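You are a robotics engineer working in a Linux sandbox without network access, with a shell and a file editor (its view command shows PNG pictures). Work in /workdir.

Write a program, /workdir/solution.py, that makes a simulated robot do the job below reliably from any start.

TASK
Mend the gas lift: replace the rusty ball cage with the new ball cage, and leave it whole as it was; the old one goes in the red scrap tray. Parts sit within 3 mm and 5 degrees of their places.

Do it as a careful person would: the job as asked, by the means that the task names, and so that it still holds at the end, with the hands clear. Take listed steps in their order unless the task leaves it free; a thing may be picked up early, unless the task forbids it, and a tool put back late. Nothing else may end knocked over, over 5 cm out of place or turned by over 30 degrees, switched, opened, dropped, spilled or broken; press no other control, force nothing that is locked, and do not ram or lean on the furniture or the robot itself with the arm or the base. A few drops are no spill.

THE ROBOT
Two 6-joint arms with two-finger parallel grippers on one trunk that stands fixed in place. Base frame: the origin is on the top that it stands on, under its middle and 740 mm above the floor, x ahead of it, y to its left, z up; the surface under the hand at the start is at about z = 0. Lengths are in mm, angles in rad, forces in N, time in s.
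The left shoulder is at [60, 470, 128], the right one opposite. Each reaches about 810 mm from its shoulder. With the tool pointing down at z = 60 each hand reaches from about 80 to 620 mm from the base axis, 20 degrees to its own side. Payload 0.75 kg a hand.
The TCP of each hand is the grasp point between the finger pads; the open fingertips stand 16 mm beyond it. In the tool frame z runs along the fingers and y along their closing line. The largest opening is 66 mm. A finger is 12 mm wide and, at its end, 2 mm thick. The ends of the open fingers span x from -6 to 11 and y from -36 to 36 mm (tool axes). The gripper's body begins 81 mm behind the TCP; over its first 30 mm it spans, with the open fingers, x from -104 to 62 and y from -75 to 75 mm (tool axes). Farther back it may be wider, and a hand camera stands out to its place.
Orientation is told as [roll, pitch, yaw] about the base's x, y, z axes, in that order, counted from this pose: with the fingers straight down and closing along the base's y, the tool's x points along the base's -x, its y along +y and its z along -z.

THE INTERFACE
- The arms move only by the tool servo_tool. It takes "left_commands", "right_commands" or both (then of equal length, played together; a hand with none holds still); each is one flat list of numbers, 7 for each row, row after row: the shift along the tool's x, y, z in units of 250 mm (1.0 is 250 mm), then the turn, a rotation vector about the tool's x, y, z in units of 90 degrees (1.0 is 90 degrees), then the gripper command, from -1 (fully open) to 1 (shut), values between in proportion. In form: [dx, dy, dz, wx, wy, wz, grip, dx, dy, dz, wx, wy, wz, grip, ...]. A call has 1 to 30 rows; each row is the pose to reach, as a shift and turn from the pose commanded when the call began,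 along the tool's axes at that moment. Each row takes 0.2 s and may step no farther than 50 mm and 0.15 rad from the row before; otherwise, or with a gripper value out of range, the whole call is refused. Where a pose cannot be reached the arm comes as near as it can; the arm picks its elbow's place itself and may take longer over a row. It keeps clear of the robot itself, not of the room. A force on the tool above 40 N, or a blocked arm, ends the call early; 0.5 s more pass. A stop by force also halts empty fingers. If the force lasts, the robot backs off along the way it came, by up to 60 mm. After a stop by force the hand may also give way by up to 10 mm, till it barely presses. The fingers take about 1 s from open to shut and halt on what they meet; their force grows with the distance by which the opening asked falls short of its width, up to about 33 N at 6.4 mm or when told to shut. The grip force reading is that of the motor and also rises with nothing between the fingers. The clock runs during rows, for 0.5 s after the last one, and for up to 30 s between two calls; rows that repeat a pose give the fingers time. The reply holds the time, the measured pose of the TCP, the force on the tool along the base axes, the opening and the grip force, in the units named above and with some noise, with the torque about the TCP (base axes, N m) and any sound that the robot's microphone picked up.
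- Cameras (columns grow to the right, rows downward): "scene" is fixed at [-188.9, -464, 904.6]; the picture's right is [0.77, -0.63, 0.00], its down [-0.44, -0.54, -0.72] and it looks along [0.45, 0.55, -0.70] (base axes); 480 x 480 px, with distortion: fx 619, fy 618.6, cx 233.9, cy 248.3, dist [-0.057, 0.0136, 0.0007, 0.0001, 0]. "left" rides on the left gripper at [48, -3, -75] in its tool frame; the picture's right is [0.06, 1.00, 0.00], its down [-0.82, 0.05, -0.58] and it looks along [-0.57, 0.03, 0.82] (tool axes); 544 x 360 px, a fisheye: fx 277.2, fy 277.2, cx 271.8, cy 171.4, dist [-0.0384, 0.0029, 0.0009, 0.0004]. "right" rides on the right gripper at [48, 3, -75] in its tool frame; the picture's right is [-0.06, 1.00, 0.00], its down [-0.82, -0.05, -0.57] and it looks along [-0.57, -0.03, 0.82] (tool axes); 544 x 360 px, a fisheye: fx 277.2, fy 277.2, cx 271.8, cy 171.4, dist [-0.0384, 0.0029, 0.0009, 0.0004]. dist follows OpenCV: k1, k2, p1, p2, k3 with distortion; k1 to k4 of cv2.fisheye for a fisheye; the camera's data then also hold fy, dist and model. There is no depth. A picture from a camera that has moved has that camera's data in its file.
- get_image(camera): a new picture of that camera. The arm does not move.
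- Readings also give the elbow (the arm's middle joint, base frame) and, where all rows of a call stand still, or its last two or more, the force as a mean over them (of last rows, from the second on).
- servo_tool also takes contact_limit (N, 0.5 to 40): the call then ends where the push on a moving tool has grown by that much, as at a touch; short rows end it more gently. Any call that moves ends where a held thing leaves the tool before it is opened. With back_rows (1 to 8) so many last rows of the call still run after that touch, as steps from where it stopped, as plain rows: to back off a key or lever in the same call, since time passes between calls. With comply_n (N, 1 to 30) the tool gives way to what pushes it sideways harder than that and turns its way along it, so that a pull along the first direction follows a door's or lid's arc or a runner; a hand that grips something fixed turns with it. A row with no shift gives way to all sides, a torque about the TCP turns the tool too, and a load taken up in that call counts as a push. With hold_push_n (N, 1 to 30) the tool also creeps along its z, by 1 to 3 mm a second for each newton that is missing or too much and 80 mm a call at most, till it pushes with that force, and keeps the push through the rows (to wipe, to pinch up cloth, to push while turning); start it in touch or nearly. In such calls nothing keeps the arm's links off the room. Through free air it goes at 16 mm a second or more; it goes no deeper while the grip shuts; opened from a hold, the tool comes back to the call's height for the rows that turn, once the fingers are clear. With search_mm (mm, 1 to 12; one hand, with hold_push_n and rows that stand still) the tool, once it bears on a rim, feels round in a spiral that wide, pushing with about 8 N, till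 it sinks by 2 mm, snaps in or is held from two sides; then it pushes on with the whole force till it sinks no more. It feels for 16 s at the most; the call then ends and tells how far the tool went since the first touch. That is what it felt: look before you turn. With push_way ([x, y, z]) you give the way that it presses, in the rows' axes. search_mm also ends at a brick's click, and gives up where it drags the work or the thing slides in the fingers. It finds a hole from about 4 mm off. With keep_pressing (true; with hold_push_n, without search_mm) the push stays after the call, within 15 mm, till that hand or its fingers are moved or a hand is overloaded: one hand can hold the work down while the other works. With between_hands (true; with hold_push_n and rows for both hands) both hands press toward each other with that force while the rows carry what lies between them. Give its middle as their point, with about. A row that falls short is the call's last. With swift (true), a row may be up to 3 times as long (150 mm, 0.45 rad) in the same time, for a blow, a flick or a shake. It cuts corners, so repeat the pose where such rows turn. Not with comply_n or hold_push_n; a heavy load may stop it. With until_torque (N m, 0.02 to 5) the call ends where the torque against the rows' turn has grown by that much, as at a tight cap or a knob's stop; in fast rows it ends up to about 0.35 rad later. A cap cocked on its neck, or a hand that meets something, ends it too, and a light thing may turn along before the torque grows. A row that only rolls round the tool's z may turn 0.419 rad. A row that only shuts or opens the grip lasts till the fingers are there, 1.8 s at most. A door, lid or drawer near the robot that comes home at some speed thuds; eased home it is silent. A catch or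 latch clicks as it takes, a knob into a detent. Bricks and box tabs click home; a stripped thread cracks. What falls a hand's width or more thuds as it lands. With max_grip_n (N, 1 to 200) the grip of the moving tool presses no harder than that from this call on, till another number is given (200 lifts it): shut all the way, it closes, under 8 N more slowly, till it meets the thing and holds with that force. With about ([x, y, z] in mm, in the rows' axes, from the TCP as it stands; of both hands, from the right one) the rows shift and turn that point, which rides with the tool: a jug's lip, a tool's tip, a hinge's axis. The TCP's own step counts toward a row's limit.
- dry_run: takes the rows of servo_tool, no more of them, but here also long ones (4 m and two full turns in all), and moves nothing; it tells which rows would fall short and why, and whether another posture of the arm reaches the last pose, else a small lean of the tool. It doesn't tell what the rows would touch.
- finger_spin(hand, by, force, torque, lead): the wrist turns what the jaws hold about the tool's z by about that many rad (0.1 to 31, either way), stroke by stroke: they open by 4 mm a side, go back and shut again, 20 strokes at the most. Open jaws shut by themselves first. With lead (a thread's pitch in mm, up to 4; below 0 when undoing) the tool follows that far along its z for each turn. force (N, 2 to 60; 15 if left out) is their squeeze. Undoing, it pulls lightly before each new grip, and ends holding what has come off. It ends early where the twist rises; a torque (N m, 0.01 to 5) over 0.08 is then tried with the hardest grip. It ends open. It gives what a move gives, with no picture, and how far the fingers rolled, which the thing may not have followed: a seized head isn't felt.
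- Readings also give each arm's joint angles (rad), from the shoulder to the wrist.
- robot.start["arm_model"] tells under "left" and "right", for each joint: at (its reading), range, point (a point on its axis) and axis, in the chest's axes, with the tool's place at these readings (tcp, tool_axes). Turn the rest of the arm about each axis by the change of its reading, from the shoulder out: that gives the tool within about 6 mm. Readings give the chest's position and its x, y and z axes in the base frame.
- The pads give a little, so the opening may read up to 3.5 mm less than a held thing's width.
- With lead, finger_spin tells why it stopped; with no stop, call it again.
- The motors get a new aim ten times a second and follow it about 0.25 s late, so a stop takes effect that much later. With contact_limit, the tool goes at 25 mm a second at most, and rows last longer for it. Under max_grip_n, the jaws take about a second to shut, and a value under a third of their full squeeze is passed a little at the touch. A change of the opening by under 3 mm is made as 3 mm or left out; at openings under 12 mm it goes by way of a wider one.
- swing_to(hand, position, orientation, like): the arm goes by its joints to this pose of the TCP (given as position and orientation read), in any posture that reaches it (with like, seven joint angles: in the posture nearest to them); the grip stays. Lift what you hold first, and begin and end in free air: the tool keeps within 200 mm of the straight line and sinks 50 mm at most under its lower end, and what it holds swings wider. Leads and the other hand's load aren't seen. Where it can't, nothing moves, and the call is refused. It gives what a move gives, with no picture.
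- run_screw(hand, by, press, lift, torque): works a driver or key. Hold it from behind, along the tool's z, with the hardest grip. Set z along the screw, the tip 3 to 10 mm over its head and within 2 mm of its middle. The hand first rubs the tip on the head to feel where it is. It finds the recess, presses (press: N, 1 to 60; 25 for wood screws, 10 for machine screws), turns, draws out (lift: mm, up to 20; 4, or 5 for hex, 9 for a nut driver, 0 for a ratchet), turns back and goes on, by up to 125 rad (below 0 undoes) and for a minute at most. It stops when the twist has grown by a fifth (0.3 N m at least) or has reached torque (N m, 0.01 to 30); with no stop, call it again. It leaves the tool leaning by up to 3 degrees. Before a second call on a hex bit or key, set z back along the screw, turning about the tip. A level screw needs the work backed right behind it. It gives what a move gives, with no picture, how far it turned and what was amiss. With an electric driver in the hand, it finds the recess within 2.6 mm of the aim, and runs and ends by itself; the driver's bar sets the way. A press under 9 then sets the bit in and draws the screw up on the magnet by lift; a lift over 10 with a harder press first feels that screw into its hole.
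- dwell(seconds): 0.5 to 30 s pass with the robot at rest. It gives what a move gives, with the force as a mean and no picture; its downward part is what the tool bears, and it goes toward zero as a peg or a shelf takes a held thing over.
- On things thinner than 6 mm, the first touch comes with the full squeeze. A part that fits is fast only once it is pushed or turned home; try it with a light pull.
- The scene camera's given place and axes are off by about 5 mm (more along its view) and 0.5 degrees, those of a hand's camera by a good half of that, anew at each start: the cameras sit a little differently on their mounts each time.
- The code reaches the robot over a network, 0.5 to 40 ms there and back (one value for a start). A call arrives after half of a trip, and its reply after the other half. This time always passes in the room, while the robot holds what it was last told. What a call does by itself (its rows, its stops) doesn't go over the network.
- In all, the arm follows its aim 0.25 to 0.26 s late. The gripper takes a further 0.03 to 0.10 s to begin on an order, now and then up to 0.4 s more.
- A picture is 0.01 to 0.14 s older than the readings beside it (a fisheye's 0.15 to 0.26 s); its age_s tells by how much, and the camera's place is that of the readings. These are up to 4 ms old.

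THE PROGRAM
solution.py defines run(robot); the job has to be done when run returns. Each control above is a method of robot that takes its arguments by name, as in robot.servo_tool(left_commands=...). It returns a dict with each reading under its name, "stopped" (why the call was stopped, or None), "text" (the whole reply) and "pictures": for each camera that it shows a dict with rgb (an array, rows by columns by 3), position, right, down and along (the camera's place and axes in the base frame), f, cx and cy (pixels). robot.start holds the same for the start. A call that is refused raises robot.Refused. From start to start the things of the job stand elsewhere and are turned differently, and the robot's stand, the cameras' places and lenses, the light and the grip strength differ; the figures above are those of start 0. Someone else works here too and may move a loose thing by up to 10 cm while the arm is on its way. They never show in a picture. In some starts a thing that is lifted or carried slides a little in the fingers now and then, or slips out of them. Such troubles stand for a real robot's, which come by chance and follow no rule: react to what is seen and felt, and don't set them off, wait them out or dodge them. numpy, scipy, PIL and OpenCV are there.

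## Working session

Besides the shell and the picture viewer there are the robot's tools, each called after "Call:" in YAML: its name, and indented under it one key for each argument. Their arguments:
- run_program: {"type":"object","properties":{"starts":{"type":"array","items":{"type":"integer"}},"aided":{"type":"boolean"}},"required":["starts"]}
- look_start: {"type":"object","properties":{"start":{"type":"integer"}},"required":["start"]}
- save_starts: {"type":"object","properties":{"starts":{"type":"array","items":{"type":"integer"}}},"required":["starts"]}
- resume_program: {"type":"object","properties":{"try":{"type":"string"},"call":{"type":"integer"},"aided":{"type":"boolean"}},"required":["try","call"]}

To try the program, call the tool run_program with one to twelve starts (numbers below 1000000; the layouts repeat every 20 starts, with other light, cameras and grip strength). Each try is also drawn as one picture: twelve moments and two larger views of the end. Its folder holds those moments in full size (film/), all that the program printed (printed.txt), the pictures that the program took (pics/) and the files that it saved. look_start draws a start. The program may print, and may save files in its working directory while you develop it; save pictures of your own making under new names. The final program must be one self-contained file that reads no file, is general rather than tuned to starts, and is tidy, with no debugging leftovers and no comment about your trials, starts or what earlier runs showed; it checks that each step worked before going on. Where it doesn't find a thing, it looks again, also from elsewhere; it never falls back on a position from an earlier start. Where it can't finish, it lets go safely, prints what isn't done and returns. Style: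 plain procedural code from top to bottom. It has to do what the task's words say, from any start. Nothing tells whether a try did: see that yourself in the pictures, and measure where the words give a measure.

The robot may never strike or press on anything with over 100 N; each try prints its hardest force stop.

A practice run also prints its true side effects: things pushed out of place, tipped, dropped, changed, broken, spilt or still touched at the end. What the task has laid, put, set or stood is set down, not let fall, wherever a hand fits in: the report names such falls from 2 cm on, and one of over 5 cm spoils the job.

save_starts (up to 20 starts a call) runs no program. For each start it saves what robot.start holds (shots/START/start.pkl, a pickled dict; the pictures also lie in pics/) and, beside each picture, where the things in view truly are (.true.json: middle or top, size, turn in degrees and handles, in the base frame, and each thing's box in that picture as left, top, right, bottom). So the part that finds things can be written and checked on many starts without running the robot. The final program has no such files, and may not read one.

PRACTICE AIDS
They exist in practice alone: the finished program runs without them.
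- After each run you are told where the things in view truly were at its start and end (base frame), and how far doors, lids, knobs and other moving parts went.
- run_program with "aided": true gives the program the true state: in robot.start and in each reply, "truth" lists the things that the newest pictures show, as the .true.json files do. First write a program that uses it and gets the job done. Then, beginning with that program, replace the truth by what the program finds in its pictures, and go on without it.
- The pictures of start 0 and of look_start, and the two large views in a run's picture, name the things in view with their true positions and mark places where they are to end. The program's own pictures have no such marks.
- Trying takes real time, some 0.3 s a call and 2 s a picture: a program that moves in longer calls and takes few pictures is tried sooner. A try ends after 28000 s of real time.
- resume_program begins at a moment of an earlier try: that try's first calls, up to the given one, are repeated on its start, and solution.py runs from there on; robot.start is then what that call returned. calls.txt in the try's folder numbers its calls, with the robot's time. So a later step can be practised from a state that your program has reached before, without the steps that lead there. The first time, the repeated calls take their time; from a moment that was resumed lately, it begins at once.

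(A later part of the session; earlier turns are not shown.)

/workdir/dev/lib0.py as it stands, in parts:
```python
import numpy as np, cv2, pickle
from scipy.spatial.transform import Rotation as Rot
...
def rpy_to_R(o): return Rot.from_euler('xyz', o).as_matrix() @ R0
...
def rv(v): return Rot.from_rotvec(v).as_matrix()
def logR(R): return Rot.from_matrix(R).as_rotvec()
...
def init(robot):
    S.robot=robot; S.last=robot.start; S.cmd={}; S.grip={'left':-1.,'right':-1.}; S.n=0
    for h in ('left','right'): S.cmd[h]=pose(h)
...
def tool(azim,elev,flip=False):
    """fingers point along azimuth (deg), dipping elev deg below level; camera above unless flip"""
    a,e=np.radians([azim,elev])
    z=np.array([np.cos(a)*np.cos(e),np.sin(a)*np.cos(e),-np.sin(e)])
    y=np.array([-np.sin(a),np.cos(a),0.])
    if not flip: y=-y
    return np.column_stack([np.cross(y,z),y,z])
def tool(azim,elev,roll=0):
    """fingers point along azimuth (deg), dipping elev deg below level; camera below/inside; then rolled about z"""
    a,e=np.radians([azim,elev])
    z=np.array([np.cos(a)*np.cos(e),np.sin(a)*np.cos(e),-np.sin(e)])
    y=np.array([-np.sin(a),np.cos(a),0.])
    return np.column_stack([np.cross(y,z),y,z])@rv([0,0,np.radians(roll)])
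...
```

View /workdir/v/a.png

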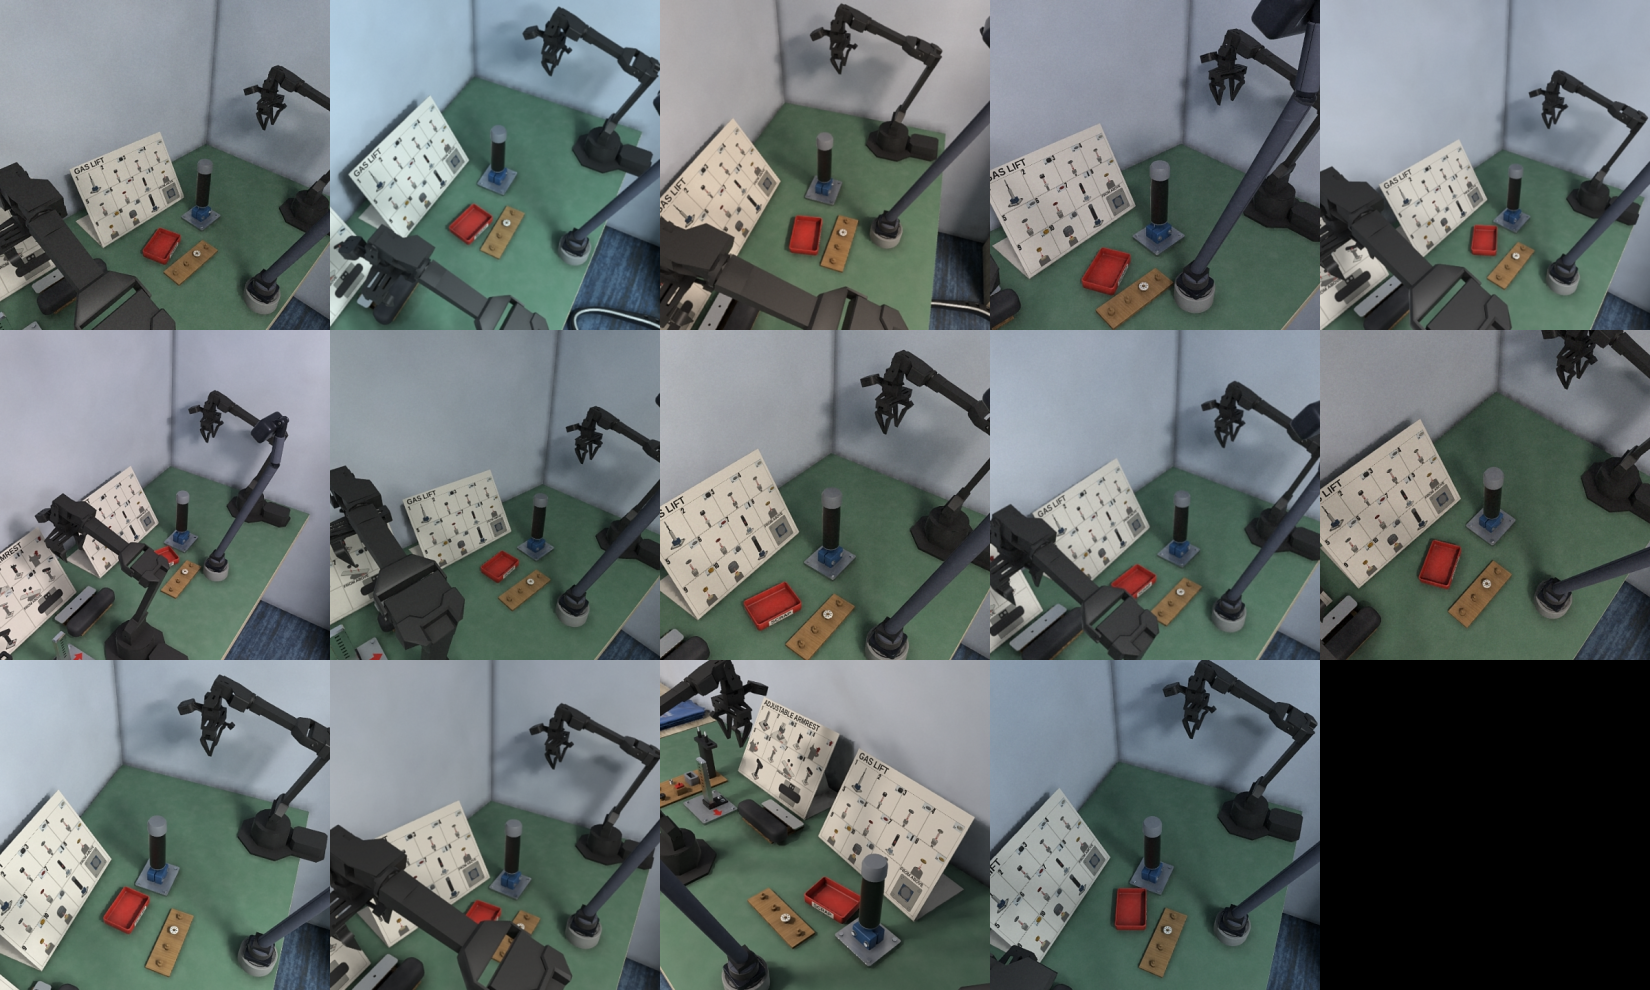

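```bash
cd /workdir; cat > /tmp/t.py <<'EOF'
import sys,json; sys.path.insert(0,'/workdir/dev')
from lib0 import *; from kin import *
np.set_printoptions(precision=1,formatter={'float':lambda x:f'{x:6.1f}'})
L=pickle.load(open('/workdir/runs/003_start0/L.pkl','rb')); I=[0,1,3,4,5,6]
qc=np.array([ik('right',*l[1],l[3])[0] for l in L])[:,I]; qm=np.array([ik('right',*l[2],l[3])[0] for l in L])[:,I]; qr=np.array([l[3] for l in L])[:,I]
print(np.abs(qm-qr).max(0)*1000,(qm-qr).mean(0)*1000)
for k,l in enumerate(L):
    if k<26 or 46<k<67 and k%2 or k>66 and k%3==0: print(l[0], (qm[k]-qm[0])*1000, (qc[k]-qm[k])*1000, np.array(l[4]))
EOF
python3 /tmp/t.py
```

```text
[   2.0    2.6    3.2    2.0    2.9    2.1] [   0.3   -0.6    0.5   -0.3   -0.1    0.1]
arr [   0.0    0.0    0.0    0.0    0.0    0.0] [  -1.7    4.7  -11.0    9.4    3.2   -7.3] [  -5.2   -7.8   -7.8]
hold [   0.2    0.4   -0.9   -0.0    0.5    0.1] [  -1.8    4.3  -10.0    9.4    2.7   -7.4] [  -4.9   -8.0   -6.8]
hold [   0.3    0.9   -1.9   -0.0    1.0    0.3] [  -2.0    3.8   -9.1    9.4    2.1   -7.6] [  -4.4   -6.1   -5.8]
hold [   0.5    1.3   -2.8   -0.0    1.5    0.4] [  -2.1    3.4   -8.1    9.4    1.6   -7.7] [  -4.0   -6.5   -5.6]
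ax0 [   0.5    3.9   -5.6   -0.0    1.7   -2.5] [  -6.4    5.5  -11.7    9.4    3.1   -9.0] [  -6.5   -7.1   -7.1]
ax0 [  -2.9    8.8  -12.6   -0.0    3.8   -6.0] [  -7.1    5.2  -11.0    9.4    2.8   -9.6] [  -6.3   -7.2   -7.3]
ax0 [  -6.2   14.9  -19.9   -0.1    4.9   -9.2] [  -8.0    3.8  -10.1    9.5    3.3  -10.5] [  -5.4   -7.8   -7.1]
ax0 [ -10.1   19.5  -25.2   -0.1    5.5  -13.2] [  -8.1    3.9  -11.4    9.5    4.5  -10.6] [  -6.5   -7.6   -6.7]
ax0 [ -14.9   27.1  -34.6   -0.1    7.3  -18.0] [  -7.4    1.2   -8.6    9.5    4.6   -9.9] [  -6.2   -7.5   -7.7]
ax0 [ -18.3   29.6  -40.4   -0.1   10.6  -21.5] [  -8.0    3.6   -9.6    9.5    3.1  -10.5] [  -6.7   -8.0   -7.7]
ax0 [ -18.5   32.3  -42.8   -0.1   12.3  -21.6] [  -3.8   -4.0   -0.4    9.5   -0.4   -6.3] [  -0.1   -1.5    0.9]
ax0 [ -15.3   31.0  -39.6   -0.1   10.4  -22.5] [  -2.9   -7.6    3.0    9.5   -0.3   -1.4] [   2.6    2.1    5.0]
ax0 [ -11.3   32.3  -36.5   -0.2   12.0  -17.5] [  -2.8  -13.6    6.4    9.6   -3.7   -2.2] [   3.5    3.7    5.3]
ax0 [  -7.7   32.2  -28.4   -0.2   12.1  -14.8] [  -2.3  -18.2    4.8    9.6   -5.6   -0.7] [   4.2    6.4    5.2]
ax0 [  -3.5   32.1  -24.8   -0.1   10.6  -10.6] [  -2.4  -22.8    7.6    9.5   -5.8   -0.8] [   4.2    6.0    6.0]
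ax0 [  -0.1   31.8  -17.3    0.0   10.4   -7.2] [  -1.6  -27.0    6.3    9.4   -7.3   -0.1] [   6.7    7.6    5.3]
ax0 [   4.4   31.7  -13.2    0.2    9.5   -2.7] [  -1.9  -31.5    8.5    9.2   -8.0   -0.4] [   6.0    8.4    6.4]
ax0 [   8.6   31.3   -4.2    0.4    6.9    1.6] [  -1.8  -35.7    5.5    9.0   -7.0   -0.5] [   7.4    9.3    6.8]
ax0 [  13.4   24.0    4.0    0.6    4.0    6.6] [  -2.4  -32.9    3.3    8.8   -5.6   -1.2] [   7.6    9.1    5.9]
ax0 [  17.4   24.2    3.1    0.8    4.8   10.6] [  -2.2  -37.5   10.3    8.7   -7.9   -0.9] [   7.9    9.8    5.9]
ax0 [  22.7   17.8   13.3    1.0    3.1   15.9] [  -3.1  -35.5    5.9    8.4   -7.6   -1.9] [   7.6    9.1    6.3]
ax0 [  25.7   14.8   14.9    1.1    2.5   20.0] [  -1.8  -36.9   10.1    8.3   -8.5   -1.7] [   7.3   10.4    6.5]
ax0 [  23.7   12.2   19.4    1.1    0.6   19.0] [  -8.5  -25.6   -6.0    8.4   -3.6   -9.4] [   1.3    3.0    1.1]
ax0 [  13.9   12.4   13.1    0.6    0.6   11.1] [  -7.2  -16.8  -11.7    8.8   -0.6   -9.9] [  -2.0   -2.5   -4.0]
ax0 [   5.0   13.6   -2.3    1.2    2.7    2.3] [  -6.7   -8.9   -8.7    8.2    0.5   -9.6] [  -4.2   -4.5   -6.6]
ax1 [   5.2   13.5  -11.7    0.1    6.2    2.2] [  -3.9   -2.5   -7.9    9.3   -0.7   -6.4] [  -6.0   -6.2   -7.6]
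ax2 [   1.5    7.6  -21.2   -0.1   13.5   -5.7] [  -3.2    2.3  -11.0    9.5    5.6   -1.6] [  -5.0   -8.2   -7.2]
ax2 [   1.7   12.0  -44.1   -0.1   32.0   -5.6] [  -3.4    3.6  -10.0    9.5    3.3   -1.6] [  -5.1   -8.2   -8.2]
ax2 [   2.5   17.3  -64.1   -0.2   44.8   -5.0] [  -4.2    4.4  -12.4    9.6    7.0   -2.3] [  -5.9   -7.7   -7.1]
ax2 [   2.5   20.3  -63.2   -0.2   42.9   -5.0] [  -4.2   -4.6    9.2    9.6   -7.6   -2.3] [   1.0    2.2    4.2]
ax2 [   3.5   20.6  -37.1   -0.0   25.5   -3.7] [  -5.2  -10.6    4.9    9.4   -6.4   -3.6] [   3.4    4.3    4.2]
ax2 [   3.0   22.5  -18.6    0.1   11.1   -3.1] [  -4.7  -17.8    7.7    9.3   -7.9   -4.2] [   3.5    5.4    5.3]
ax2 [   3.4   19.8    2.2    0.1   -6.0   -3.5] [  -5.1  -20.0    7.5    9.3   -6.6   -3.8] [   4.0    5.3    5.2]
ax2 [   2.4   19.7   28.0    0.2  -22.8   -4.4] [  -4.1  -24.6    1.9    9.2   -5.3   -2.9] [   6.0    7.3    4.9]
ax2 [   2.8   19.6   44.4    0.3  -36.1   -3.8] [  -4.5  -28.9    5.2    9.1   -7.4   -3.5] [   7.0    7.7    6.3]
ax2 [   2.8   19.6   22.7    0.2  -17.3   -4.0] [  -4.5  -19.8  -13.0    9.2    4.8   -3.2] [  -0.5   -2.3   -5.7]
rot0 [  29.7   18.5   -7.4  -53.2    5.8   -1.0] [  -4.4  -13.6   -2.9    7.6   -2.5    3.7] [  -0.3   -0.9   -1.4]
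rot0 [  26.1   17.8   -8.9  -41.5    6.3   10.0] [  -9.7  -13.0   -1.7   14.2   -3.1  -10.7] [   1.4    2.7    2.4]
rot0 [  -2.6   18.1  -10.2   13.6    4.0   -6.4] [  -8.1  -13.4   -0.7   14.1   -0.9   -4.2] [   3.2    5.5    5.7]
rot0 [ -27.1   18.7  -11.4   65.9    6.3  -11.5] [ -10.6  -13.7    1.7   16.9   -3.1   -9.0] [  -2.6   -2.2   -4.0]
rot1 [   2.8   18.3  -19.4   -1.1   19.1   -7.7] [  -4.5    0.1  -10.1   10.5    6.4    0.4] [  -4.5   -6.5   -7.3]
rot1 [   3.2   55.2  -73.7   -2.2   83.5   -8.4] [  -5.0    4.9  -12.2   11.7    9.1    1.1] [  -5.7   -8.7   -7.5]
rot1 [   4.5   55.4  -37.6    0.1   32.1   -7.7] [  -6.2  -37.0    8.0    9.4   -6.7    0.5] [   7.1   11.2    7.0]
rot1 [   4.6   13.7   16.7   -2.0  -29.3   -2.7] [  -6.3  -36.1    9.2   11.4  -12.1   -4.6] [   7.1    8.5    5.4]
rot1 [   5.2  -16.0   36.0   -1.2  -49.0   -1.7] [  -6.8   -6.4  -10.2   10.6    7.6   -5.6] [  -4.2   -5.3   -5.8]
rot2 [   4.7    4.5   -6.1   -0.9    2.8   25.4] [  -6.4    0.2   -4.9   10.4    0.3    2.2] [  -5.6   -7.1   -8.0]
rot2 [   5.0    6.0   -8.7   -1.6    7.4   55.4] [  -6.7   -1.3   -2.2   11.1   -4.2  -10.4] [  -4.9   -6.1   -4.8]
rot2 [   4.7    7.5  -10.8   -1.0    7.4    2.3] [  -6.4   -2.8   -0.2   10.4   -4.2   -9.6] [  -6.1   -8.6   -6.3]
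rot2 [   5.5    8.9  -11.7   -2.5    6.3  -49.3] [  -7.2   -4.2    0.8   11.8   -3.1  -10.3] [  -4.9   -5.9   -6.0]
rot2 [   4.7    8.8  -11.6   -1.1    4.7  -10.7] [  -6.4   -4.1    0.6   10.5   -1.5    3.4] [  -1.9   -3.0   -2.4]
```

```bash
cd /workdir; cat > dev/arm.py <<'EOF'
# ---------------------------------------------------------------- arms
JOINTS = [0, 1, 3, 4, 5, 6]
PLAY = np.array([3., 19., 9., 4., 6., 5.]) / 1000

def make_arm(robot, hand):
    m = robot.start['arm_model'][hand]
    chest = np.array(robot.start['chest position'], float)
    axes = np.array(m['axis'], float)[JOINTS]
    u, _, vt = np.linalg.svd(np.array(m['tool_axes'], float).T)
    a = SimpleNamespace(robot=robot, hand=hand, at=np.array(m['at'])[JOINTS], limits=np.array(m['range'])[JOINTS],
        points=np.array(m['point'])[JOINTS] + chest, axes=axes / np.linalg.norm(axes, axis=1)[:, None],
        tcp=np.array(m['tcp']) + chest, tool=u @ vt, grip=-1., mid=np.zeros(6), play=PLAY.copy(), way=np.zeros(6))
    take_reading(a, robot.start)
    a.aim = (a.p, a.R)
    return a

def forward(a, q):
    R, t, pts, axs = np.eye(3), np.zeros(3), [], []
    for point, axis, turn in zip(a.points, a.axes, q - a.at):
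        pts.append(R @ point + t); axs.append(R @ axis)
        Q = cv2.Rodrigues(axis * turn)[0]
        t = t + R @ (point - Q @ point); R = R @ Q
    p = R @ a.tcp + t; axs = np.array(axs)
    return p, R @ a.tool, np.vstack([np.cross(axs, p - np.array(pts)).T, axs.T])

def inverse(a, p, R, q):
    q = q.copy(); w = np.array([1, 1, 1, 200, 200, 200.])
    for _ in range(40):
        p1, R1, J = forward(a, q)
        e = np.r_[p - p1, logR(R @ R1.T)] * w
        if np.abs(e).max() < .005: break
        J = J * w[:, None]
        d = np.linalg.solve(J.T @ J + 25 * np.eye(6), J.T @ e)
        q = np.clip(q + d * min(1, .3 / np.abs(d).max()), *a.limits.T)
    return q, np.linalg.norm(e)

def take_reading(a, r):
    a.reply = r
    a.p = np.array(r[a.hand + '_position'], float); a.R = rpy_to_R(r[a.hand + '_orientation'])
    a.q = inverse(a, a.p, a.R, np.array(r[a.hand + '_joint angles'])[JOINTS])[0]
    a.width = r[a.hand + '_gripper_width']; a.force = np.array(r[a.hand + '_ft_force'])

def send(a, poses, **options):
    p0, Ra = a.aim; rows = []
    for p, R in poses: rows += [*(Ra.T @ (p - p0) / 250), *(logR(Ra.T @ R) / (np.pi / 2)), a.grip]
    r = a.robot.servo_tool(**{a.hand + '_commands': [float(x) for x in rows]}, **options)
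    take_reading(a, r)
    done = not r['stopped'] and 'out of reach' not in r['text']
    a.aim = poses[-1] if done else (a.p, a.R)
    return done

def follow(a, qs, hold=1, **options):
    """joint path with the play of each joint taken up"""
    q0 = a.q; steps = np.diff([q0] + qs, axis=0)
    lag = inverse(a, *a.aim, q0)[0] - q0
    ways = np.clip(steps / .0004, -1, 1)
    aims = [q0 + a.mid + .8 * a.play * ways[0]] if len(qs) > 1 else []
    aims += [q + a.mid + a.play * w for q, w in zip(qs, ways)]
    aims += aims[-1:] * hold
    poses = [forward(a, q)[:2] for q in aims]
    done = True
    while poses and done:
        done = send(a, poses[:30], **options); poses = poses[30:]
    if done:
        lag = aims[-1] - a.q
        moved = (np.abs(ways[-1]) == 1) & (np.abs(a.q - q0) > .002)
        a.mid = np.where(moved, lag - a.play * ways[-1], np.clip(a.mid, lag - a.play * 1.2, lag + a.play * 1.2))
    return done

def line(a, p, R=None, step=25., turn=.09, **options):
    R = a.R if R is None else R
    p = np.asarray(p, float); w = logR(a.R.T @ R)
    n = max(1, int(np.ceil(max(np.linalg.norm(p - a.p) / step, np.linalg.norm(w) / turn))))
    qs = [a.q]
    for k in range(1, n + 1):
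        q, miss = inverse(a, a.p + (p - a.p) * k / n, a.R @ rv(w * k / n), qs[-1])
        if miss > 2: print('unreachable', p, miss); return False
        qs.append(q)
    return follow(a, qs[1:], **options)

def show(a, tag='', p=None, R=None):
    r = a.reply; h = a.hand
    s = f"{tag:10s} t={r['clock']} p={a.p}"
    if p is not None: s += f" err={a.p - p}"
    if R is not None: s += f" rot={np.degrees(logR(a.R @ R.T))}"
    print(s, f"F={r[h+'_ft_force']} w={a.width} gf={r[h+'_gripper_force']}", r['stopped'] or '')
EOF
sed -i 's/^import numpy as np, cv2, pickle/import numpy as np, cv2, pickle\nfrom types import SimpleNamespace/' dev/lib0.py
cat > dev/e3.py <<'EOF'
def run(robot):
    init(robot); a=make_arm(robot,'right'); rng=np.random.default_rng(0)
    P=np.array([287,-157,310.]); R=tool(54,90)
    line(a,P,R); show(a,'arr',P,R)
    for k in range(10):
        T=P+rng.normal(0,4,3)
        for i in range(3):
            q0=a.q; qd=inverse(a,T,R,a.q)[0]
            line(a,T,R,hold=0); print(k,i,'err',a.p-T,'want',np.round((qd-q0)*1000,1),'jerr',np.round((a.q-qd)*1000,1))
    line(a,P,R); line(a,P,R)
    for z in (-3,-6,-9,-12,-15,-12,-9,-6,0):
        T=P+[0,0,z]; line(a,T,R,hold=0); print(z,a.p-T)
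EOF
cat dev/lib0.py dev/arm.py dev/e3.py > solution.py
```

```text
(no output)
```

Call:
run_program:
  starts: [0]
  aided: true

```text
start 0: the program ran to its end; ended at 35 s after 42 calls; force stops 0; side effects: none; picture: runs/004_start0/film.png
truly, at the start (base frame, mm): new ball cage middle [167.0, 12.0, 22.0], turned -90.0 degrees; outer column middle [287.0, -157.0, 153.0], turned -90.0 degrees; column end cap middle [287.0, -157.0, 243.0], turned -90.0 degrees; red scrap tray top [313.0, -16.0, 4.0], turned -108.0 degrees; arm pad middle [342.0, 378.0, 37.0], turned -90.0 degrees; pad plate middle [420.0, 378.0, 21.0], turned -90.0 degrees; armrest leaflet middle [566.0, 533.0, 133.0], turned -90.0 degrees; armrest column middle [367.0, 764.0, 105.0], turned -90.0 degrees; height trigger middle [227.0, 738.0, 31.0], turned -90.0 degrees; post collar middle [292.0, 778.0, 24.0], turned -90.0 degrees
truly, at the end (base frame, mm): new ball cage middle [167.0, 12.0, 22.0], turned -90.0 degrees; outer column middle [287.0, -157.0, 153.0], turned -90.0 degrees; column end cap middle [287.0, -157.0, 243.0], turned -90.0 degrees; red scrap tray top [313.0, -16.0, 4.0], turned -108.0 degrees; arm pad middle [342.0, 378.0, 37.0], turned -90.0 degrees; scrap tray middle [313.0, -16.0, 14.0], turned -108.0 degrees; pad plate middle [420.0, 378.0, 21.0], turned -90.0 degrees; armrest leaflet middle [566.0, 533.0, 133.0], turned -90.0 degrees; armrest column middle [367.0, 764.0, 105.0], turned -90.0 degrees; height trigger middle [227.0, 738.0, 31.0], turned -90.0 degrees; gas lift leaflet middle [556.0, 63.0, 133.0], turned -90.0 degrees; post collar middle [292.0, 778.0, 24.0], turned -90.0 degrees
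  5.9] jerr [ 2.3  2.5 -1.   0.   8.5  3.8]
2 2 err [ 1.08  0.71 -1.09] want [-2.3 -2.5  1.   0.  -8.5 -3.8] jerr [-0.2 -0.6  4.6 -2.  -9.  -6.3]
3 0 err [ 0.36 -0.31  0.43] want [ 12.1 -39.2  38.9   2.1   5.3  18.3] jerr [-2.8 -1.2  0.   3.1 -0.9 -0.4]
3 1 err [-0.84 -0.81 -0.87] want [ 2.8  1.2 -0.  -3.1  0.9  0.4] jerr [ 2.1  0.7  2.1 -3.   5.2  9.6]
3 2 err [0.76 1.19 1.03] want [-2.1 -0.7 -2.1  3.  -5.2 -9.6] jerr [ 0.2  2.9 -7.5 -0.  -0.4  1.7]
4 0 err [-0.5   0.08 -1.22] want [ 11.3 -13.3  39.2   0.1 -21.    9.9] jerr [ 1.2 -3.7  9.1 -0.  -7.4  0.7]
4 1 err [-0.2  -0.22  0.88] want [-1.2  3.7 -9.1  0.   7.4 -0.7] jerr [ 1.1 -0.1 -2.9 -2.1  3.1  2. ]
4 2 err [ 0.   -0.22  0.88] want [-1.1  0.1  2.9  2.1 -3.1 -2. ] jerr [ 0.7  0.3 -3.5 -2.1  3.2  1.6]
5 0 err [ 0.33 -0.32 -0.23] want [-16.3  14.1 -28.6   2.1  14.5 -17.2] jerr [-3.3 -0.6  1.6  4.2 -1.  -0.5]
5 1 err [-0.07 -0.02 -0.13] want [ 3.3  0.6 -1.6 -4.2  1.   0.5] jerr [ 1.2  1.2 -1.1 -2.1  1.9  1. ]
5 2 err [ 0.43  0.18 -1.53] want [-1.1 -1.1  1.1  2.1 -1.9 -1. ] jerr [-1.7 -0.3  5.8  2.1 -5.5  0.4]
6 0 err [ 0.05 -0.17  1.41] want [  1.7  31.9 -51.3  -2.1  19.4  -0.4] jerr [ 1.2  1.5 -7.  -3.2  5.5 -1.4]
6 1 err [-0.55  0.63 -0.49] want [-1.2 -1.5  7.   3.2 -5.5  1.4] jerr [ 2.1  0.1  1.5 -0.  -1.7  1.5]
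6 2 err [-0.55  0.13  1.11] want [-2.1 -0.1 -1.5 -0.   1.7 -1.6] jerr [ 1.3 -1.  -2.6 -0.   1.6  0.8]
7 0 err [-0.57 -0.44 -0.71] want [-19.6  -9.3   9.9  -0.    1.4 -19.1] jerr [ 0.5  0.3  2.1 -0.1  2.6  2. ]
7 1 err [0.53 0.56 1.69] want [-0.5 -0.3 -2.1  0.1 -2.6 -2. ] jerr [ 0.2 -0.2 -5.6 -1.  -1.2  1.4]
7 2 err [-0.47 -1.24 -3.01] want [-0.2  0.2  5.6  1.   1.2 -1.4] jerr [-1.9 -1.  12.   1.9 -0.9 -6.8]
8 0 err [ 1.59  0.62 -0.23] want [ 10.4   0.6   3.9  -1.9 -14.6  15.3] jerr [-0.3  2.2 -2.3 -4.2 -4.   8.9]
8 1 err [-1.51 -0.28  0.87] want [ 0.3 -2.3  2.3  4.2  4.  -9. ] jerr [ 1.2 -0.9 -1.8  3.1  5.8 -4.4]
8 2 err [1.39 0.62 0.27] want [-1.2  0.9  1.8 -3.1 -5.7  4.3] jerr [-0.9  0.  -1.  -2.1 -6.1 -0. ]
9 0 err [-1.21  0.23  1.52] want [ 12.8 -18.9  13.    2.1  12.9  12. ] jerr [ 1.9  1.5 -7.3  2.1  7.8  4. ]
9 1 err [ 1.29 -1.47  1.32] want [-1.9 -1.5  7.3 -2.1 -7.8 -4. ] jerr [-3.4 -1.6 -2.5 -3.2  2.1 -0.9]
9 2 err [-0.71  2.33 -1.68] want [ 3.4  1.6  2.5  3.2 -2.1  0.9] jerr [ 4.   1.3  4.1  2.1 -8.5 -0.9]
-3 [ 0.3 -0.6  1.1]
-6 [-0.1  0.   1.4]
-9 [-0.3 -0.2  0.4]
-12 [ 0.6  0.6 -1.1]
-15 [ 0.2 -0.5 -1.5]
-12 [0.3 0.1 0.2]
-9 [ 0.4  0.6 -0.3]
-6 [-0.3 -0.8 -0.2]
0 [ 0.5 -0.7  0.9]
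```

```bash
cd /workdir; cat >> dev/arm.py <<'EOF'
def grip(a, width, rows=1, **options):
    a.grip = float(np.clip(1 - 2 * width / 66, -1, 1))
    return send(a, [a.aim] * rows, **options)
def shot(a, name, cam=None):
    cam = cam or a.hand
    r = a.robot.get_image(camera=cam); pic = r['pictures'][cam]
    pic = dict(pic, p=a.p, R=a.R, q=a.q, width=a.width, truth=r.get('truth'), force=a.force)
    pickle.dump(pic, open(name + '.pkl', 'wb')); cv2.imwrite(name + '.png', pic['rgb'][..., ::-1])
    return pic
EOF
cat > dev/e4.py <<'EOF'
def run(robot):
    init(robot); a=make_arm(robot,'right')
    line(a,[250,-400,150],tool(20,90))
    for w in (66,54,40,24,12,0):
        grip(a,w); show(a,f'w{w}'); shot(a,f'w{w}')
    grip(a,66)
    C=np.array([287,-157,0.]); u=np.array([np.cos(.94),np.sin(.94),0])
    line(a,[250,-400,300],tool(20,90))
    k=0
    for d,z,az,el,roll in [(-90,300,54,90,0),(-40,310,54,90,0),(0,300,54,90,0),(0,300,54,90,60),(0,300,54,90,-60),(0,300,54,90,0),(0,290,54,90,0),(0,300,54,90,0),(-100,300,54,90,0),(-100,150,54,90,0),(-70,180,54,45,0),(-70,200,54,10,0),(-100,300,54,60,0)]:
        line(a,C+u*d+[0,0,z],tool(az,el,roll)); show(a,f'f{k}'); shot(a,f'f{k}'); k+=1
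    line(a,[170,-100,250],tool(75,90))
    for p,az in [([160,0,150],78),([160,50,100],78),([165,12,60],78),([155,-45,60],78)]:
        line(a,p,tool(az,90)); show(a,f'f{k}'); shot(a,f'f{k}'); k+=1
EOF
cat dev/lib0.py dev/arm.py dev/e4.py > solution.py
```

```text
(no output)
```

Call:
run_program:
  starts: [0]
  aided: true

```text
start 0: the program ran to its end; ended at 54 s after 50 calls; force stops 0; side effects: none; picture: runs/005_start0/film.png
truly, at the start (base frame, mm): new ball cage middle [167.0, 12.0, 22.0], turned -90.0 degrees; outer column middle [287.0, -157.0, 153.0], turned -90.0 degrees; column end cap middle [287.0, -157.0, 243.0], turned -90.0 degrees; red scrap tray top [313.0, -16.0, 4.0], turned -108.0 degrees; arm pad middle [342.0, 378.0, 37.0], turned -90.0 degrees; pad plate middle [420.0, 378.0, 21.0], turned -90.0 degrees; armrest leaflet middle [566.0, 533.0, 133.0], turned -90.0 degrees; armrest column middle [367.0, 764.0, 105.0], turned -90.0 degrees; height trigger middle [227.0, 738.0, 31.0], turned -90.0 degrees; post collar middle [292.0, 778.0, 24.0], turned -90.0 degrees
truly, at the end (base frame, mm): new ball cage middle [167.0, 12.0, 22.0], turned -90.0 degrees; outer column middle [287.0, -157.0, 153.0], turned -90.0 degrees; column end cap middle [287.0, -157.0, 243.0], turned -90.0 degrees; red scrap tray top [313.0, -16.0, 4.0], turned -108.0 degrees; scrap tray middle [313.0, -16.0, 14.0], turned -108.0 degrees; arm pad middle [342.0, 378.0, 37.0], turned -90.0 degrees; pad plate middle [420.0, 378.0, 21.0], turned -90.0 degrees; armrest leaflet middle [566.0, 533.0, 133.0], turned -90.0 degrees; armrest column middle [367.0, 764.0, 105.0], turned -90.0 degrees; height trigger middle [227.0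, 738.0, 31.0], turned -90.0 degrees; gas lift leaflet middle [556.0, 63.0, 133.0], turned -90.0 degrees; post collar middle [292.0, 778.0, 24.0], turned -90.0 degrees
w66        t=3.3 p=[ 249.5 -401.6  146.3] F=[-0.3, -1.9, 3.5] w=65.9 gf=0.0 
w54        t=4.2 p=[ 249.4 -401.6  146.1] F=[-0.3, -2.1, 3.9] w=54.0 gf=0.0 
w40        t=5.2 p=[ 249.4 -401.6  146. ] F=[0.0, -1.0, 2.8] w=40.0 gf=0.0 
w24        t=6.2 p=[ 249.3 -401.6  145.9] F=[-0.8, -1.3, 2.8] w=24.1 gf=0.1 
w12        t=7.2 p=[ 249.3 -401.6  145.7] F=[-0.6, -0.9, 2.1] w=11.8 gf=0.0 
w0         t=8.1 p=[ 249.2 -401.6  145.6] F=[-1.2, -0.5, 3.1] w=0.0 gf=25.9 
f0         t=14.4 p=[ 234.7 -227.4  297.2] F=[-4.7, -6.0, -3.7] w=65.9 gf=0.1 
f1         t=15.7 p=[ 262.6 -191.6  310.5] F=[-4.8, -6.2, -6.6] w=65.9 gf=0.1 
f2         t=17.1 p=[ 287.3 -155.9  299.5] F=[-4.8, -7.6, -4.6] w=65.9 gf=0.0 
f3         t=20.6 p=[ 287.1 -159.   299.1] F=[1.4, 1.7, -2.3] w=65.9 gf=0.1 
f4         t=26.4 p=[ 287.8 -154.9  301.1] F=[-3.5, -4.8, -4.3] w=65.9 gf=0.1 
f5         t=29.8 p=[ 286.8 -157.6  299.3] F=[6.6, 9.5, 6.4] w=65.9 gf=0.0 
f6         t=30.7 p=[ 286.  -157.   291.4] F=[3.5, 4.6, 4.0] w=65.9 gf=0.1 
f7         t=31.7 p=[ 287.9 -157.1  299.4] F=[-5.3, -8.0, -6.9] w=65.9 gf=0.1 
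f8         t=33.7 p=[ 225.5 -238.3  301.4] F=[6.1, 6.4, 5.6] w=65.9 gf=0.0 
f9         t=36.0 p=[ 233.5 -234.6  158.5] F=[-3.1, -3.9, 23.5] w=65.9 gf=0.2 
f10        t=38.8 p=[ 242.5 -217.6  169.9] F=[5.0, 5.8, 1.9] w=65.9 gf=0.1 
f11        t=41.6 p=[ 251.3 -216.   196.6] F=[-0.8, -1.7, 6.3] w=65.9 gf=0.1 
f12        t=44.6 p=[ 221.9 -235.6  300.5] F=[-2.4, -4.0, -5.9] w=65.9 gf=0.1 
f13        t=49.1 p=[163.8  -0.7 148.5] F=[-1.2, -10.5, -1.6] w=65.9 gf=0.0 
f14        t=50.7 p=[158.8  49.6  99.6] F=[-3.1, -13.0, -3.1] w=65.9 gf=0.1 
f15        t=52.2 p=[166.2  10.3  57.2] F=[2.6, 12.7, -0.1] w=65.9 gf=0.0 
f16        t=53.8 p=[154.9 -44.4  61.3] F=[1.9, 10.7, -0.5] w=65.9 gf=0.1
```

```bash
cd /workdir; cat > dev/mont.py <<'EOF'
#!/usr/bin/env python3
# mont.py out dir cols scale x0,y0,x1,y1|- names...
import sys,cv2,numpy as np
out,d,cols,sc,crop=sys.argv[1:6]; cols=int(cols); sc=float(sc); ims=[]
for n in sys.argv[6:]:
    im=cv2.imread(f'{d}/{n}.png')
    if im is None: print('missing',n); continue
    if crop!='-': x0,y0,x1,y1=map(int,crop.split(',')); im=im[y0:y1,x0:x1]
    im=cv2.resize(im,None,fx=sc,fy=sc,interpolation=cv2.INTER_CUBIC if sc>1 else cv2.INTER_AREA)
    if ims and im.shape!=ims[0].shape: im=cv2.resize(im,ims[0].shape[1::-1])
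    cv2.putText(im,n,(4,14),0,.5,(0,255,255),1); ims.append(im)
while len(ims)%cols: ims.append(ims[0]*0)
cv2.imwrite(f'/workdir/v/{out}.png',np.vstack([np.hstack(ims[i:i+cols]) for i in range(0,len(ims),cols)]))
EOF
chmod +x dev/mont.py; d=$(ls -d runs/*|tail -1); dev/mont.py a $d 3 1 - w66 w54 w40 w24 w12 w0;  dev/mont.py b $d 4 .8 - f0 f1 f2 f3 f4 f6 f8 f9 f10 f11 f12 f13 f14 f15 f16
```

```text
(no output)
```

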